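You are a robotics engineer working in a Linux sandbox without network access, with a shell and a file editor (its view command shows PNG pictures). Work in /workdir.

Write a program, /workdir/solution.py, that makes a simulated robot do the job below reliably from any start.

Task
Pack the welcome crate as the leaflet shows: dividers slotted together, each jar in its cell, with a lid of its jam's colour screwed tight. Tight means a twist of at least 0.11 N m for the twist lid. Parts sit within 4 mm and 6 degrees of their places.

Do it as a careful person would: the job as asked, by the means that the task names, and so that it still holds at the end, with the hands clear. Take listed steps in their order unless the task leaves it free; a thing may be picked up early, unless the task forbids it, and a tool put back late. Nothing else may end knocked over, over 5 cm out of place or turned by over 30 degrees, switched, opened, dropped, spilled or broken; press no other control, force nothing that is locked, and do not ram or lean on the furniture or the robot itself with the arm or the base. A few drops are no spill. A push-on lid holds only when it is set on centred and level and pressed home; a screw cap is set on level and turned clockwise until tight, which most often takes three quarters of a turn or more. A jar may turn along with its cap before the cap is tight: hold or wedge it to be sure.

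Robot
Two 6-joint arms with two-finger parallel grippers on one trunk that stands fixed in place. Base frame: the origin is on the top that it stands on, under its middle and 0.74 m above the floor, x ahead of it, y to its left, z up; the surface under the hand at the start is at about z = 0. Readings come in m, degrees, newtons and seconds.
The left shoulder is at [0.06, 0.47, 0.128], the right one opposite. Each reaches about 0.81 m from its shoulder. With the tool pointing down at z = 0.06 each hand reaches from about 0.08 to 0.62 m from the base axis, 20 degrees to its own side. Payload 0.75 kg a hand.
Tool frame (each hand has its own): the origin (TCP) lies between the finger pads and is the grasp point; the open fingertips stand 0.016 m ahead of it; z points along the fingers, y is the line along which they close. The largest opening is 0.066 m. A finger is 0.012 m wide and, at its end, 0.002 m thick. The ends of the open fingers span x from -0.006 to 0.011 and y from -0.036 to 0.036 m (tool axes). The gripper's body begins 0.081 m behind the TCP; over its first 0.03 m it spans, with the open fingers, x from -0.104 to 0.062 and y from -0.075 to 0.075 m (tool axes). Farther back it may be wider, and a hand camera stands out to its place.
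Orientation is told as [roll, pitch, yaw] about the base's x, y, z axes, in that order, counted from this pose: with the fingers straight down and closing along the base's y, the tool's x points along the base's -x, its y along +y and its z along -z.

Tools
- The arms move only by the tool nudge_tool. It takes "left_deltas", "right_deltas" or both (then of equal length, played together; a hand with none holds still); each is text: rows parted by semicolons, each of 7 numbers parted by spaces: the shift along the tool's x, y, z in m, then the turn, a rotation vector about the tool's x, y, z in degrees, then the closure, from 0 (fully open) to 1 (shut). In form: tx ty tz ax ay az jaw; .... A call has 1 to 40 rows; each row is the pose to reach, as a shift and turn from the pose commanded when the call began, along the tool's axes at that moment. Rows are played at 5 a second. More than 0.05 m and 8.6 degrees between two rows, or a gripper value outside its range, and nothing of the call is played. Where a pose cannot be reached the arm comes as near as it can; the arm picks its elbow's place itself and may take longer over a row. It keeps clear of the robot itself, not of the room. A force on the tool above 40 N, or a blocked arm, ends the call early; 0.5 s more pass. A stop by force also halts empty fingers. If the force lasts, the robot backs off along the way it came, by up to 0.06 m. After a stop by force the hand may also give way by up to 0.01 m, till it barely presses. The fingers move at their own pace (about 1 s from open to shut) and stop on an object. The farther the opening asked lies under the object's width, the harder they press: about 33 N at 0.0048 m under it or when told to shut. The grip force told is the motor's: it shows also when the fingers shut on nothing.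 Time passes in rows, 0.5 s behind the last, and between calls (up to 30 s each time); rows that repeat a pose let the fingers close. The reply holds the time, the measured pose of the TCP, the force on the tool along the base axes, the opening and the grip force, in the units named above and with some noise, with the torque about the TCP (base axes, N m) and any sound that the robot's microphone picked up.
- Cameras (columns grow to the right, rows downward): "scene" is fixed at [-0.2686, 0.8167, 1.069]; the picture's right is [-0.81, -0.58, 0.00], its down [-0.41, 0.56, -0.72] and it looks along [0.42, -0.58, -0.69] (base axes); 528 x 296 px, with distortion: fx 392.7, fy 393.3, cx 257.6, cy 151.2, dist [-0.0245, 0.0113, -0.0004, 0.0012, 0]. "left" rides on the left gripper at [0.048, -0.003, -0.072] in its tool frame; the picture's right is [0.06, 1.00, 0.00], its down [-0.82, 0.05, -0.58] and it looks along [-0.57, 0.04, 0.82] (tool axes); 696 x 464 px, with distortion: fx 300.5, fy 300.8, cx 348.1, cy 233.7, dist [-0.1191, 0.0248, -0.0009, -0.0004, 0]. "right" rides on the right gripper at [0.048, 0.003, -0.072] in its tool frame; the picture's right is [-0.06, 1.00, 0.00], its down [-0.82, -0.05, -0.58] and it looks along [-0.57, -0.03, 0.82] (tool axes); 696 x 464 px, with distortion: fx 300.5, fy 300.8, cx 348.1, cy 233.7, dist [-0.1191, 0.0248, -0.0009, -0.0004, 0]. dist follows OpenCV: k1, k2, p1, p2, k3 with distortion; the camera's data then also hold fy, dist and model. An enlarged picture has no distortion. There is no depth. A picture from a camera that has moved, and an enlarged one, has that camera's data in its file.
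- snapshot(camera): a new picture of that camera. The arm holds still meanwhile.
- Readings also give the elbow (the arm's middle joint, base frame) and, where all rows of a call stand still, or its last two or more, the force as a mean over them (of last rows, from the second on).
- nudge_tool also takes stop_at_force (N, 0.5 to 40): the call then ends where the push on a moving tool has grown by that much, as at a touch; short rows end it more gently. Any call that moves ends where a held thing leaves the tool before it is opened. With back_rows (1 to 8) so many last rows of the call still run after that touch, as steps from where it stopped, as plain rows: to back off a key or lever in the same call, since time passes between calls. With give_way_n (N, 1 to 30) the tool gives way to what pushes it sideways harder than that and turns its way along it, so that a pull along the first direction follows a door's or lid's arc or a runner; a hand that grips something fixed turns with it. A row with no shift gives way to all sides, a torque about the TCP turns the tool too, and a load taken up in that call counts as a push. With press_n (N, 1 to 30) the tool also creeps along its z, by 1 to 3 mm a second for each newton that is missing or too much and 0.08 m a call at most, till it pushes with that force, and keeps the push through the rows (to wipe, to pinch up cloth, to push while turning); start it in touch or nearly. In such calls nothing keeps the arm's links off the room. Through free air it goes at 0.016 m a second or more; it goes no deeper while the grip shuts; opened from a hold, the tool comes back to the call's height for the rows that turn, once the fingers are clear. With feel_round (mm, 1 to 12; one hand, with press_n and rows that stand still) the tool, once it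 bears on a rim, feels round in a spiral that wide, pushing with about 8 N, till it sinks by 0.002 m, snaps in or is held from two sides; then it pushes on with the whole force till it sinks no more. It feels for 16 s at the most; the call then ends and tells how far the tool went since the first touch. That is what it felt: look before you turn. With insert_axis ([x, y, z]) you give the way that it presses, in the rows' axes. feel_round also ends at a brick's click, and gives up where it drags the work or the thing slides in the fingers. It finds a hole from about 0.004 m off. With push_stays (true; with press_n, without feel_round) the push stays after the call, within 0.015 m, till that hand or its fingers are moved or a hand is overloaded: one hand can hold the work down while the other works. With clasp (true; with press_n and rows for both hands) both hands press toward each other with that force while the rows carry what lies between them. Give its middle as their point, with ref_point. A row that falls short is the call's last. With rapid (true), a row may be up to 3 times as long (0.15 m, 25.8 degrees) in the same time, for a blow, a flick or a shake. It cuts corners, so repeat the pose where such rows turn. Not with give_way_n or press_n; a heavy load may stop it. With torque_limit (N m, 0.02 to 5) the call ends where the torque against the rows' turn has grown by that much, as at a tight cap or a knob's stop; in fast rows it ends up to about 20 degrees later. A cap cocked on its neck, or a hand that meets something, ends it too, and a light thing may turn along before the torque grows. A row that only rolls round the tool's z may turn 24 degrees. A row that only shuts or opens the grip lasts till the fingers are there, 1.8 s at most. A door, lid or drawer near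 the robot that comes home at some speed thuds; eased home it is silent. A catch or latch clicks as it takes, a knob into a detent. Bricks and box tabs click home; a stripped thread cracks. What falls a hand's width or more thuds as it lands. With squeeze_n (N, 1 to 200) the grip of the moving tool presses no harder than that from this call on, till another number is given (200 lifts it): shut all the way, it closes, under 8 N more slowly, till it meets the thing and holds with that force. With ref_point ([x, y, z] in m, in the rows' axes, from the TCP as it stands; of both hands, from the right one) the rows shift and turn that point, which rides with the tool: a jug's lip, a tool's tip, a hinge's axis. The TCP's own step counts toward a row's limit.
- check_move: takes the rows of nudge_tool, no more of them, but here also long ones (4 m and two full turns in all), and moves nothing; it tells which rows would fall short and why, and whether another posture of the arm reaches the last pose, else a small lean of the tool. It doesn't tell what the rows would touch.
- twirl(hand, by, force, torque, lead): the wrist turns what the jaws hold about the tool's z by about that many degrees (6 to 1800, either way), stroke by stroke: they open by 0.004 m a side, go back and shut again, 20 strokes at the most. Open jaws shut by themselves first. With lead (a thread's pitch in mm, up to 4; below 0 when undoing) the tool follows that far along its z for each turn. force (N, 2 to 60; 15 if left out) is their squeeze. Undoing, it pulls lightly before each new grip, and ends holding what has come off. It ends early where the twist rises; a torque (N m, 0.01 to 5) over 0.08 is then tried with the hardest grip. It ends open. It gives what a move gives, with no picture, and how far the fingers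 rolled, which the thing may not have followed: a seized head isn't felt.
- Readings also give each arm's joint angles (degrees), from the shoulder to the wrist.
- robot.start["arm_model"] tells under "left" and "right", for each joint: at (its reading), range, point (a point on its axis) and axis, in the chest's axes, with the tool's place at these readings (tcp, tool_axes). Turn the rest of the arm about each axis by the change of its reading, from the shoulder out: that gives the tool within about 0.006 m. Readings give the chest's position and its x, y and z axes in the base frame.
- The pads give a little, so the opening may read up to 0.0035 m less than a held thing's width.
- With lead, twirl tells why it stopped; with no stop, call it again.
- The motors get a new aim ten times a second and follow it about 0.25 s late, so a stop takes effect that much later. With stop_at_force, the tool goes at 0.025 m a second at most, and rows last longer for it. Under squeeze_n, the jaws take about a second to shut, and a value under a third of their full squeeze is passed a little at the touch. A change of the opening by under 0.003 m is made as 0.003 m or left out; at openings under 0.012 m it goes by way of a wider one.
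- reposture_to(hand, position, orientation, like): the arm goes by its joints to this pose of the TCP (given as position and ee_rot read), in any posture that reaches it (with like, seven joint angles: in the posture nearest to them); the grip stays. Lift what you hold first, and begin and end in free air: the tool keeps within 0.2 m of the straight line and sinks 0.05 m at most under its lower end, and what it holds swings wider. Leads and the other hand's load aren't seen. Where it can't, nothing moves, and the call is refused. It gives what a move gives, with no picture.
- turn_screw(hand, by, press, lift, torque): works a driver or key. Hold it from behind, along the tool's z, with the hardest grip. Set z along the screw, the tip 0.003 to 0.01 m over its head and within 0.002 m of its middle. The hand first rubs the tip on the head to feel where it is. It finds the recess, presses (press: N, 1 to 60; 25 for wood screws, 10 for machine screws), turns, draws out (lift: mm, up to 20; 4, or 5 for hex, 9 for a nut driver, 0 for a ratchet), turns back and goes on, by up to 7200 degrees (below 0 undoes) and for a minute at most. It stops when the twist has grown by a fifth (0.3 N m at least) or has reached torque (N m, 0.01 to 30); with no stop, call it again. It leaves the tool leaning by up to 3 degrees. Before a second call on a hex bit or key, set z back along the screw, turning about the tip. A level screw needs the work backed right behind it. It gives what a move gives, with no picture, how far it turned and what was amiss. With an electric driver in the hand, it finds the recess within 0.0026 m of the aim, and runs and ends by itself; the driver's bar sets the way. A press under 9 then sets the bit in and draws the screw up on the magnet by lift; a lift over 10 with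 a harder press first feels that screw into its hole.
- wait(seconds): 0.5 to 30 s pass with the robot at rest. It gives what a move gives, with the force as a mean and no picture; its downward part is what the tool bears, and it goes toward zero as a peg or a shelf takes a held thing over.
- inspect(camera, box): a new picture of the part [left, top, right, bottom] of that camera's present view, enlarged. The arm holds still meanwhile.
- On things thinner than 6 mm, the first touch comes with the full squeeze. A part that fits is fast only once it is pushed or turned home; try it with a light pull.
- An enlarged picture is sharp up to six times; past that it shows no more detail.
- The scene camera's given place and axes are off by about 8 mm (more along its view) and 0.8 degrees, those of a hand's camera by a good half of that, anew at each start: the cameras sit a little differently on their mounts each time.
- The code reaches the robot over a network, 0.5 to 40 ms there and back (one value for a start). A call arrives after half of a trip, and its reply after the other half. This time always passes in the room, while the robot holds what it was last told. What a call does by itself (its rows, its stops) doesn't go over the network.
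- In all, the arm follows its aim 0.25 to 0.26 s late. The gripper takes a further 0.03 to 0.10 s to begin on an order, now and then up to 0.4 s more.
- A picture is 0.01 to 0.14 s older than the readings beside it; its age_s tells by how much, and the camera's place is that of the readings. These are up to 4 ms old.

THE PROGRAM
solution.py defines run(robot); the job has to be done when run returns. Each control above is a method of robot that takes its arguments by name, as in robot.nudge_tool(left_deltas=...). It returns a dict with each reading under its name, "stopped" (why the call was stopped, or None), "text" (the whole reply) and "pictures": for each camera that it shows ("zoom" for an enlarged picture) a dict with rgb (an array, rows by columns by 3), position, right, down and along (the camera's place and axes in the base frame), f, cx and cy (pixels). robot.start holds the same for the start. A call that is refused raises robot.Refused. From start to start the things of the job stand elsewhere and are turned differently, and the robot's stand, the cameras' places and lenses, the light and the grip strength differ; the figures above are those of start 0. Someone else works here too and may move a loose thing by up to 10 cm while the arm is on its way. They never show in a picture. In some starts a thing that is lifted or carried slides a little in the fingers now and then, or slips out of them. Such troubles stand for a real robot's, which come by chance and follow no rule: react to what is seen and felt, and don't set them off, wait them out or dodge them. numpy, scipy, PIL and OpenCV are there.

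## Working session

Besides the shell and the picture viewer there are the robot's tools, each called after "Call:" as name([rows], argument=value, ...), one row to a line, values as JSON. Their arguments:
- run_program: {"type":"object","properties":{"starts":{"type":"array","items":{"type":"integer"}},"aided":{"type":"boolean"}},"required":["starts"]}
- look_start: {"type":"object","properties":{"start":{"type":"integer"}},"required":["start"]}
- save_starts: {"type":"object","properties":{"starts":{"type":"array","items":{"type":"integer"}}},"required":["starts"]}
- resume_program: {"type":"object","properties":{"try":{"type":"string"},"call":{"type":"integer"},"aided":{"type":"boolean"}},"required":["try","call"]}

Start 0 reads:
clock: 0.0
left_position: [0.2903, 0.0122, 0.2199]
left_ee_rot: [0.8, 0.4, 0.0]
left_force: [-0.7, 2.1, -1.3]
left_ft_torque: [-0.07, -0.03, -0.01]
left_grip_width: 0.066
left_grip_force: 0.0
left_joint angles: [63.3, 37.3, 0.0, 35.4, 0.0, 108.2, 63.3]
left_elbow: [0.163, 0.265, 0.3308]
right_position: [0.422, -0.348, 0.2224]
right_ee_rot: [-0.4, 0.5, 0.0]
right_force: [0.8, 0.3, 0.3]
right_ft_torque: [0.05, -0.02, 0.0]
right_grip_width: 0.066
right_grip_force: 0.0
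right_joint angles: [18.8, 4.7, 0.0, 85.3, -0.2, 90.6, 18.7]
right_elbow: [0.14, -0.443, 0.422]
chest position: [-0.0, 0.0, 0.128]
chest axes: [[1.0, 0.0, 0.0], [0.0, 1.0, 0.0], [0.0, 0.0, 1.0]]
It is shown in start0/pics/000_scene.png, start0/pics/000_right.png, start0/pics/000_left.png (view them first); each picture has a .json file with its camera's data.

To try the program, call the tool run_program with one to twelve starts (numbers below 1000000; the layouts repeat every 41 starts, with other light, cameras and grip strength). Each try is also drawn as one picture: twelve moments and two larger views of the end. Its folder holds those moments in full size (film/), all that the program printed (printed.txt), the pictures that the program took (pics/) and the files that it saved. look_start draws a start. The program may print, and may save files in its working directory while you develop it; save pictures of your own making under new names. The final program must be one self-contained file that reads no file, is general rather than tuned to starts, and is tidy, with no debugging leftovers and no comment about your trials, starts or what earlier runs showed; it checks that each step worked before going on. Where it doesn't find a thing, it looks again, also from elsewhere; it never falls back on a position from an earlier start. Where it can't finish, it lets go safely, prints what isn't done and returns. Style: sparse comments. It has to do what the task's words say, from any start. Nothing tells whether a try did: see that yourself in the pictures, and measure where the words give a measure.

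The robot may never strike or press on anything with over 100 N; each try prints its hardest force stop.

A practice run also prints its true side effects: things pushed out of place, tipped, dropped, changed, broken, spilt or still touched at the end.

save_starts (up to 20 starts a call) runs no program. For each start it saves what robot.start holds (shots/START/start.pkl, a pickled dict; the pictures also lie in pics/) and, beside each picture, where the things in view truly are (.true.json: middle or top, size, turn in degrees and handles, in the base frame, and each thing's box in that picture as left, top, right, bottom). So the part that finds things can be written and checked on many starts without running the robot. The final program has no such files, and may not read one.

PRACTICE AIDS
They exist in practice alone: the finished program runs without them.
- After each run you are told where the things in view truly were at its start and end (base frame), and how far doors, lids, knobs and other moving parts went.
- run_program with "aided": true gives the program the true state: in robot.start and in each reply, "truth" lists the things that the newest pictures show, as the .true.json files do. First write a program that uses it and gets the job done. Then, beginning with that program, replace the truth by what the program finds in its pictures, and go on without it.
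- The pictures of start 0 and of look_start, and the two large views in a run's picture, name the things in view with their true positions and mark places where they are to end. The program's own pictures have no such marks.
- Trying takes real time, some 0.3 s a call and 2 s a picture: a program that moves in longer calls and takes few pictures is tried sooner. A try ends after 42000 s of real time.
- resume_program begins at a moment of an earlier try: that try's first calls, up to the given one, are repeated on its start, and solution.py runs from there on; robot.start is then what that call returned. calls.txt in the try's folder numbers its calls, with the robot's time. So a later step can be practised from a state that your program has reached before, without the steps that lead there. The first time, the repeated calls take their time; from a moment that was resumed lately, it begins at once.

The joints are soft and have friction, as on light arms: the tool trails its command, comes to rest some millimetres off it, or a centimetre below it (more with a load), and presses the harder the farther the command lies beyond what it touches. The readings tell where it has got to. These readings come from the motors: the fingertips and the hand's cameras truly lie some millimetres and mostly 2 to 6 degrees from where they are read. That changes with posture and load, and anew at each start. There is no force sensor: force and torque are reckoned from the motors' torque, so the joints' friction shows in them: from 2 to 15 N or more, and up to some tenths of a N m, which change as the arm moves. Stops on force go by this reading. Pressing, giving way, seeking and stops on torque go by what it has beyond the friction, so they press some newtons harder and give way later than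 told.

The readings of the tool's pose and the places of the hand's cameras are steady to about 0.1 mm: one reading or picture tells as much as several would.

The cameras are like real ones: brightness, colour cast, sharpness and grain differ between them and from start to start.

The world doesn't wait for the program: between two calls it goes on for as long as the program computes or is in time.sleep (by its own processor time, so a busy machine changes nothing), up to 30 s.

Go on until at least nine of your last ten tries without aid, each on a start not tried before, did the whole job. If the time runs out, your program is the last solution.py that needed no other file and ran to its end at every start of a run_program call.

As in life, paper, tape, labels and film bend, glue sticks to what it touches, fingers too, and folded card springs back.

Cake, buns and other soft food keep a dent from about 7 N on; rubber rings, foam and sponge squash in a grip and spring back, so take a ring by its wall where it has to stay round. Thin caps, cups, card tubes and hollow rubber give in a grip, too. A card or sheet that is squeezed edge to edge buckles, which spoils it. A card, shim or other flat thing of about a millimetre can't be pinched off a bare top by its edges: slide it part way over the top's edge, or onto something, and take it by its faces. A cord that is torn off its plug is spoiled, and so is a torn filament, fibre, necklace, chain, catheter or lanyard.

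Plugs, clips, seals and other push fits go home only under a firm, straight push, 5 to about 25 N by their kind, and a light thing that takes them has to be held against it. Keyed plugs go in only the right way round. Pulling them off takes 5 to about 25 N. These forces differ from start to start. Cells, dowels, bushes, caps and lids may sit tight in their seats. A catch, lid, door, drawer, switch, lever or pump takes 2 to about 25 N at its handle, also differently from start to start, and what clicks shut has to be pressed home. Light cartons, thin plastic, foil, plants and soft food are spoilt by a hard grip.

```bash
cd /workdir; ls -laR . | head -50; cat start0/pics/*.json; nproc; free -g; python3 -V
```

```text
.:
total 16
drwxr-xr-x  4 agent agent 4096 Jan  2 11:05 .
drwxr-xr-x 22 root  root  4096 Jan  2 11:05 ..
drwxr-xr-x  2 agent agent 4096 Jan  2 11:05 pics
drwxr-xr-x  3 agent agent 4096 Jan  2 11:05 start0

./pics:
total 8
drwxr-xr-x 2 agent agent 4096 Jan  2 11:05 .
drwxr-xr-x 4 agent agent 4096 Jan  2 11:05 ..

./start0:
total 12
drwxr-xr-x 3 agent agent 4096 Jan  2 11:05 .
drwxr-xr-x 4 agent agent 4096 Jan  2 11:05 ..
drwxr-xr-x 2 agent agent 4096 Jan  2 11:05 pics

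./start0/pics:
total 1156
drwxr-xr-x 2 agent agent   4096 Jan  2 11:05 .
drwxr-xr-x 3 agent agent   4096 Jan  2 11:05 ..
-rw-r--r-- 1 agent agent    274 Jan  1  1970 000_left.json
-rw-r--r-- 1 agent agent 502127 Jan  1  1970 000_left.png
-rw-r--r-- 1 agent agent    279 Jan  1  1970 000_right.json
-rw-r--r-- 1 agent agent 410039 Jan  1  1970 000_right.png
-rw-r--r-- 1 agent agent    277 Jan  1  1970 000_scene.json
-rw-r--r-- 1 agent agent 242789 Jan  1  1970 000_scene.png
{"position": [0.244, 0.0083, 0.2915], "right": [-0.059, 0.9982, 0.0164], "down": [0.8198, 0.039, 0.5713], "along": [0.5695, 0.047, -0.8206], "f": 300.5, "cx": 348.1, "cy": 233.7, "fy": 300.8, "dist": [-0.1191, 0.0248, -0.0009, -0.0004, 0], "model": "radial", "age_s": 0.052}{"position": [0.3748, -0.3451, 0.2949], "right": [0.0608, 0.9981, -0.0059], "down": [0.8207, -0.0466, 0.5695], "along": [0.5681, -0.0396, -0.822], "f": 300.5, "cx": 348.1, "cy": 233.7, "fy": 300.8, "dist": [-0.1191, 0.0248, -0.0009, -0.0004, 0], "model": "radial", "age_s": 0.05}{"position": [-0.2686, 0.8167, 1.069], "right": [-0.8119, -0.5838, 0.0], "down": [-0.405, 0.5632, -0.7203], "along": [0.4205, -0.5848, -0.6937], "f": 392.7, "cx": 257.6, "cy": 151.2, "fy": 393.3, "dist": [-0.0245, 0.0113, -0.0004, 0.0012, 0], "model": "radial", "age_s": 0.031}2
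               total        used        free      shared  buff/cache   available
Mem:               3           0           3           0           0           3
Swap:              0           0           0
Python 3.13.15
```

View /workdir/start0/pics/000_scene.png

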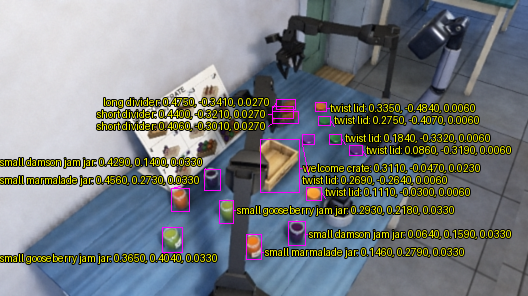

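View /workdir/start0/pics/000_right.png

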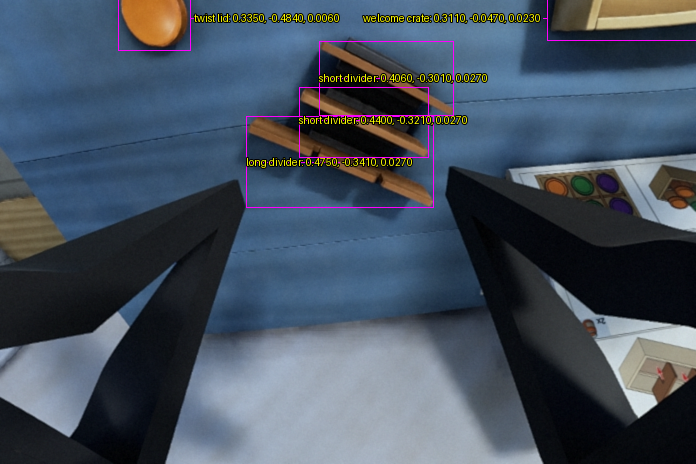

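View /workdir/start0/pics/000_left.png

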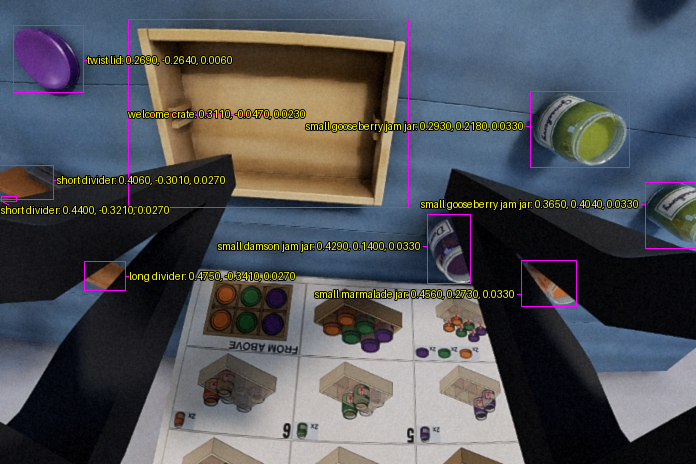

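Call:
save_starts(starts=[0,1,2,3,4,5,6,7,8,9,10,11,12,13,14,15,16,17,18,19])

```text
shots/0: start.pkl, pics/000_scene.true.json, pics/000_right.true.json, pics/000_left.true.json
shots/1: start.pkl, pics/000_scene.true.json, pics/000_right.true.json, pics/000_left.true.json
shots/2: start.pkl, pics/000_scene.true.json, pics/000_right.true.json, pics/000_left.true.json
shots/3: start.pkl, pics/000_scene.true.json, pics/000_right.true.json, pics/000_left.true.json
shots/4: start.pkl, pics/000_scene.true.json, pics/000_right.true.json, pics/000_left.true.json
shots/5: start.pkl, pics/000_scene.true.json, pics/000_right.true.json, pics/000_left.true.json
shots/6: start.pkl, pics/000_scene.true.json, pics/000_right.true.json, pics/000_left.true.json
shots/7: start.pkl, pics/000_scene.true.json, pics/000_right.true.json, pics/000_left.true.json
shots/8: start.pkl, pics/000_scene.true.json, pics/000_right.true.json, pics/000_left.true.json
shots/9: start.pkl, pics/000_scene.true.json, pics/000_right.true.json, pics/000_left.true.json
shots/10: start.pkl, pics/000_scene.true.json, pics/000_right.true.json, pics/000_left.true.json
shots/11: start.pkl, pics/000_scene.true.json, pics/000_right.true.json, pics/000_left.true.json
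shots/12: start.pkl, pics/000_scene.true.json, pics/000_right.true.json, pics/000_left.true.json
shots/13: start.pkl, pics/000_scene.true.json, pics/000_right.true.json, pics/000_left.true.json
shots/14: start.pkl, pics/000_scene.true.json, pics/000_right.true.json, pics/000_left.true.json
shots/15: start.pkl, pics/000_scene.true.json, pics/000_right.true.json, pics/000_left.true.json
shots/16: start.pkl, pics/000_scene.true.json, pics/000_right.true.json, pics/000_left.true.json
shots/17: start.pkl, pics/000_scene.true.json, pics/000_right.true.json, pics/000_left.true.json
shots/18: start.pkl, pics/000_scene.true.json, pics/000_right.true.json, pics/000_left.true.json
shots/19: start.pkl, pics/000_scene.true.json, pics/000_right.true.json, pics/000_left.true.json
```

Call:
look_start(start=1)

```text
clock: 0.0
left_position: [0.3297, 0.1293, 0.2207]
left_ee_rot: [0.7, 0.6, -0.1]
left_force: [0.3, -0.6, 0.8]
left_ft_torque: [-0.03, -0.05, -0.01]
left_grip_width: 0.066
left_grip_force: 0.1
left_joint angles: [51.6, 15.7, 0.0, 70.6, 0.1, 94.7, 51.5]
left_elbow: [0.146, 0.362, 0.401]
right_position: [0.3288, -0.1319, 0.2218]
right_ee_rot: [-0.6, 0.5, 0.1]
right_force: [-0.2, -0.2, -0.1]
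right_ft_torque: [0.05, -0.01, 0.02]
right_grip_width: 0.066
right_grip_force: 0.1
right_joint angles: [51.5, 15.0, 0.0, 71.4, 0.1, 94.4, 51.4]
right_elbow: [0.1437, -0.3641, 0.4021]
chest position: [-0.0001, -0.0001, 0.128]
chest axes: [[1.0, -0.0004, 0.0], [0.0004, 1.0, 0.0], [0.0, 0.0, 1.0]]
pictures: runs/002_start1/pics/000_scene.png, runs/002_start1/pics/000_right.png, runs/002_start1/pics/000_left.png
```

```bash
cd /workdir; ls -R shots/0 runs; cat shots/0/pics/000_scene.true.json; echo; python3 -c "
import pickle
d=pickle.load(open('shots/0/start.pkl','rb'))
for k,v in d.items():
    if k=='pictures':
        for c,p in v.items(): print(c,{a:(b.shape if hasattr(b,'shape') else b) for a,b in p.items()})
    else: print(k,repr(v))
"; pip list 2>/dev/null
```

```text
runs:
002_start1

runs/002_start1:
pics

runs/002_start1/pics:
000_left.json
000_left.png
000_right.json
000_right.png
000_scene.json
000_scene.png

shots/0:
pics
start.pkl

shots/0/pics:
000_left.json
000_left.png
000_left.true.json
000_right.json
000_right.png
000_right.true.json
000_scene.json
000_scene.png
000_scene.true.json
{"time_s": 0.0, "things": [{"name": "welcome crate", "centre": [0.311, -0.047, 0.023], "size": [0.196, 0.134, 0.046], "yaw": -90.0, "tilt": 0, "foot_top_z": [0.0, 0.046], "box": [260, 139, 299, 192]}, {"name": "long divider", "centre": [0.475, -0.341, 0.027], "size": [0.179, 0.006, 0.038], "yaw": -120.0, "tilt": 0, "foot_top_z": [0.008, 0.046], "box": [276, 99, 295, 109]}, {"name": "short divider", "centre": [0.44, -0.321, 0.027], "size": [0.117, 0.006, 0.038], "yaw": -120.0, "tilt": 0, "foot_top_z": [0.008, 0.046], "box": [272, 106, 293, 118]}, {"name": "short divider", "centre": [0.406, -0.301, 0.027], "size": [0.117, 0.006, 0.038], "yaw": -120.0, "tilt": 0, "foot_top_z":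 [0.008, 0.046], "box": [272, 111, 298, 123]}, {"name": "small damson jam jar", "centre": [0.429, 0.14, 0.033], "size": [0.052, 0.052, 0.066], "yaw": -2.0, "tilt": 0, "foot_top_z": [0.0, 0.066], "box": [204, 169, 220, 190]}, {"name": "small damson jam jar", "centre": [0.064, 0.159, 0.033], "size": [0.052, 0.052, 0.066], "yaw": -18.0, "tilt": 0, "foot_top_z": [0.0, 0.066], "box": [288, 221, 305, 245]}, {"name": "small gooseberry jam jar", "centre": [0.293, 0.218, 0.033], "size": [0.052, 0.052, 0.066], "yaw": -13.0, "tilt": 0, "foot_top_z": [0.0, 0.066], "box": [219, 200, 233, 223]}, {"name": "small gooseberry jam jar", "centre": [0.365, 0.404, 0.033], "size": [0.052, 0.052, 0.066], "yaw": -49.0, "tilt": 0, "foot_top_z": [0.0, 0.066], "box": [162, 227, 182, 252]}, {"name": "small marmalade jar", "centre": [0.456, 0.273, 0.033], "size": [0.052, 0.052, 0.066], "yaw": 74.0, "tilt": 0, "foot_top_z": [0.0, 0.066], "box": [171, 188, 189, 211]}, {"name": "small marmalade jar", "centre": [0.146, 0.279, 0.033], "size": [0.052, 0.052, 0.066], "yaw": -87.0, "tilt": 0, "foot_top_z": [0.0, 0.066], "box": [246, 234, 261, 259]}, {"name": "twist lid", "centre": [0.269, -0.264, 0.006], "size": [0.049, 0.049, 0.012], "yaw": -151.0, "tilt": 0, "foot_top_z": [0.0, 0.012], "box": [302, 134, 314, 144]}, {"name": "twist lid", "centre": [0.086, -0.319, 0.006], "size": [0.049, 0.049, 0.012], "yaw": -24.0, "tilt": 0, "foot_top_z": [0.0, 0.012], "box": [349, 145, 362, 155]}, {"name": "twist lid", "centre": [0.184, -0.332, 0.006], "size": [0.049, 0.049, 0.012], "yaw": 131.0, "tilt": 0, "foot_top_z": [0.0, 0.012], "box": [329, 134, 341, 144]}, {"name": "twist lid", "centre": [0.275, -0.407, 0.006], "size": [0.049, 0.049, 0.012], "yaw": -84.0, "tilt": 0, "foot_top_z": [0.0, 0.012], "box": [318, 116, 330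, 125]}, {"name": "twist lid", "centre": [0.111, -0.03, 0.006], "size": [0.049, 0.049, 0.012], "yaw": 168.0, "tilt": 0, "foot_top_z": [0.0, 0.012], "box": [306, 187, 321, 200]}, {"name": "twist lid", "centre": [0.335, -0.484, 0.006], "size": [0.049, 0.049, 0.012], "yaw": -179.0, "tilt": 0, "foot_top_z": [0.0, 0.012], "box": [315, 102, 326, 111]}]}
stopped None
text 'clock: 0.0\nleft_position: [0.2903, 0.0122, 0.2199]\nleft_ee_rot: [0.8, 0.4, 0.0]\nleft_force: [-0.7, 2.1, -1.3]\nleft_ft_torque: [-0.07, -0.03, -0.01]\nleft_grip_width: 0.066\nleft_grip_force: 0.0\nleft_joint angles: [63.3, 37.3, 0.0, 35.4, 0.0, 108.2, 63.3]\nleft_elbow: [0.163, 0.265, 0.3308]\nright_position: [0.422, -0.348, 0.2224]\nright_ee_rot: [-0.4, 0.5, 0.0]\nright_force: [0.8, 0.3, 0.3]\nright_ft_torque: [0.05, -0.02, 0.0]\nright_grip_width: 0.066\nright_grip_force: 0.0\nright_joint angles: [18.8, 4.7, 0.0, 85.3, -0.2, 90.6, 18.7]\nright_elbow: [0.14, -0.443, 0.422]\nchest position: [-0.0, 0.0, 0.128]\nchest axes: [[1.0, 0.0, 0.0], [0.0, 1.0, 0.0], [0.0, 0.0, 1.0]]'
clock 0.0
left_position [0.2903, 0.0122, 0.2199]
left_ee_rot [0.8, 0.4, 0.0]
left_force [-0.7, 2.1, -1.3]
left_ft_torque [-0.07, -0.03, -0.01]
left_grip_width 0.066
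left_grip_force 0.0
left_joint angles [63.3, 37.3, 0.0, 35.4, 0.0, 108.2, 63.3]
left_elbow [0.163, 0.265, 0.3308]
right_position [0.422, -0.348, 0.2224]
right_ee_rot [-0.4, 0.5, 0.0]
right_force [0.8, 0.3, 0.3]
right_ft_torque [0.05, -0.02, 0.0]
right_grip_width 0.066
right_grip_force 0.0
right_joint angles [18.8, 4.7, 0.0, 85.3, -0.2, 90.6, 18.7]
right_elbow [0.14, -0.443, 0.422]
chest position [-0.0, 0.0, 0.128]
chest axes [[1.0, 0.0, 0.0], [0.0, 1.0, 0.0], [0.0, 0.0, 1.0]]
scene {'position': (3,), 'right': (3,), 'down': (3,), 'along': (3,), 'f': 392.7, 'cx': 257.6, 'cy': 151.2, 'fy': 393.3, 'dist': (5,), 'model': 'radial', 'age_s': 0.031, 'rgb': (296, 528, 3)}
right {'position': (3,), 'right': (3,), 'down': (3,), 'along': (3,), 'f': 300.5, 'cx': 348.1, 'cy': 233.7, 'fy': 300.8, 'dist': (5,), 'model': 'radial', 'age_s': 0.05, 'rgb': (464, 696, 3)}
left {'position': (3,), 'right': (3,), 'down': (3,), 'along': (3,), 'f': 300.5, 'cx': 348.1, 'cy': 233.7, 'fy': 300.8, 'dist': (5,), 'model': 'radial', 'age_s': 0.052, 'rgb': (464, 696, 3)}
arm_model {'left': {'at': [63.31, 37.31, 0.0, 35.39, -0.02, 108.24, 63.3], 'range': [[-175.0, 175.0], [-104.0, 70.0], [0.0, 0.0], [2.0, 178.0], [-175.0, 175.0], [-105.0, 126.0], [-175.0, 175.0]], 'point': [[0.06, 0.47, -0.048], [0.06, 0.47, 0.0], [0.06, 0.47, 0.0], [0.1629, 0.2652, 0.2025], [0.2487, 0.0946, 0.262], [0.2916, 0.0093, 0.2917], [0.2908, 0.0108, 0.187]], 'axis': [[0.0, 0.0, -1.0], [0.8935, 0.4491, 0.0], [0.0, 0.0, 0.0], [0.8935, 0.4491, 0.0], [-0.4288, 0.8531, -0.2973], [0.8934, 0.4492, 0.0004], [0.007, -0.0148, 0.9999]], 'slides': [False, False, False, False, False, False, False], 'tcp': [0.2903, 0.0122, 0.092], 'tool_axes': [[-1.0, -0.0008, 0.0062], [-0.0007, 0.9999, 0.0148], [-0.0062, 0.0148, -0.9999]]}, 'right': {'at': [18.75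, 4.73, 0.0, 85.26, -0.21, 90.63, 18.67], 'range': [[-175.0, 175.0], [-104.0, 70.0], [0.0, 0.0], [2.0, 178.0], [-175.0, 175.0], [-105.0, 126.0], [-175.0, 175.0]], 'point': [[0.06, -0.47, -0.048], [0.06, -0.47, 0.0], [0.06, -0.47, 0.0], [0.1396, -0.443, 0.2941], [0.329, -0.3787, 0.2941], [0.4237, -0.3465, 0.2942], [0.4228, -0.3473, 0.1894]], 'axis': [[0.0, 0.0, 1.0], [-0.3215, 0.9469, 0.0], [0.0, 0.0, 0.0], [-0.3215, 0.9469, 0.0], [0.9469, 0.3215, 0.0002], [-0.3215, 0.9469, -0.0037], [-0.0089, -0.007, -0.9999]], 'slides': [False, False, False, False, False, False, False], 'tcp': [0.422, -0.3479, 0.0944], 'tool_axes': [[-1.0, -0.0005, 0.0081], [-0.0006, 1.0, -0.007], [-0.0081, -0.007, -0.9999]]}}
```

View /workdir/runs/002_start1/pics/000_scene.png

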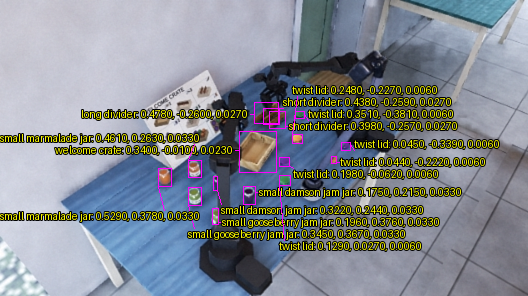

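Call:
save_starts(starts=[20,21,22,23,24,25,26,27,28,29,30,31,32,33,34,35,36,37,38,39])

```text
shots/20: start.pkl, pics/000_scene.true.json, pics/000_right.true.json, pics/000_left.true.json
shots/21: start.pkl, pics/000_scene.true.json, pics/000_right.true.json, pics/000_left.true.json
shots/22: start.pkl, pics/000_scene.true.json, pics/000_right.true.json, pics/000_left.true.json
shots/23: start.pkl, pics/000_scene.true.json, pics/000_right.true.json, pics/000_left.true.json
shots/24: start.pkl, pics/000_scene.true.json, pics/000_right.true.json, pics/000_left.true.json
shots/25: start.pkl, pics/000_scene.true.json, pics/000_right.true.json, pics/000_left.true.json
shots/26: start.pkl, pics/000_scene.true.json, pics/000_right.true.json, pics/000_left.true.json
shots/27: start.pkl, pics/000_scene.true.json, pics/000_right.true.json, pics/000_left.true.json
shots/28: start.pkl, pics/000_scene.true.json, pics/000_right.true.json, pics/000_left.true.json
shots/29: start.pkl, pics/000_scene.true.json, pics/000_right.true.json, pics/000_left.true.json
shots/30: start.pkl, pics/000_scene.true.json, pics/000_right.true.json, pics/000_left.true.json
shots/31: start.pkl, pics/000_scene.true.json, pics/000_right.true.json, pics/000_left.true.json
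shots/32: start.pkl, pics/000_scene.true.json, pics/000_right.true.json, pics/000_left.true.json
shots/33: start.pkl, pics/000_scene.true.json, pics/000_right.true.json, pics/000_left.true.json
shots/34: start.pkl, pics/000_scene.true.json, pics/000_right.true.json, pics/000_left.true.json
shots/35: start.pkl, pics/000_scene.true.json, pics/000_right.true.json, pics/000_left.true.json
shots/36: start.pkl, pics/000_scene.true.json, pics/000_right.true.json, pics/000_left.true.json
shots/37: start.pkl, pics/000_scene.true.json, pics/000_right.true.json, pics/000_left.true.json
shots/38: start.pkl, pics/000_scene.true.json, pics/000_right.true.json, pics/000_left.true.json
shots/39: start.pkl, pics/000_scene.true.json, pics/000_right.true.json, pics/000_left.true.json
```

```bash
cd /workdir; mkdir -p dev view; python3 -m pip list 2>/dev/null | head -30; python3 -c "
import cv2,scipy,numpy,PIL;print(cv2.__version__,scipy.__version__,numpy.__version__,PIL.__version__)
import importlib
for m in ['matplotlib','mujoco','torch','sklearn','skimage','numba']:
    try: importlib.import_module(m); print(m,'ok')
    except Exception as e: print(m,'no')
"
cat > dev/mont.py <<'E'
import pickle,sys,numpy as np,cv2
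def mont(ims,cols,name,scale=1):
    h=max(i.shape[0] for i in ims); w=max(i.shape[1] for i in ims)
    rows=(len(ims)+cols-1)//cols
    M=np.zeros((rows*h,cols*w,3),np.uint8)
    for k,i in enumerate(ims):
        r,c=divmod(k,cols); M[r*h:r*h+i.shape[0],c*w:c*w+i.shape[1]]=i
    if scale!=1: M=cv2.resize(M,None,fx=scale,fy=scale,interpolation=cv2.INTER_AREA if scale<1 else cv2.INTER_CUBIC)
    cv2.imwrite(name,M[...,::-1])
if __name__=='__main__':
    cam=sys.argv[1]; a,b=int(sys.argv[2]),int(sys.argv[3])
    ims=[]
    for s in range(a,b):
        d=pickle.load(open(f'shots/{s}/start.pkl','rb'))
        im=d['pictures'][cam]['rgb'].copy()
        cv2.putText(im,str(s),(5,25),0,0.9,(255,0,0),2)
        ims.append(im)
    mont(ims,3,'view/m.png',float(sys.argv[4]) if len(sys.argv)>4 else 1)
E
python3 dev/mont.py scene 0 12
```

```text
4.12.0 1.16.1 2.3.5 12.3.0
matplotlib no
mujoco ok
torch no
sklearn no
skimage no
numba no
```

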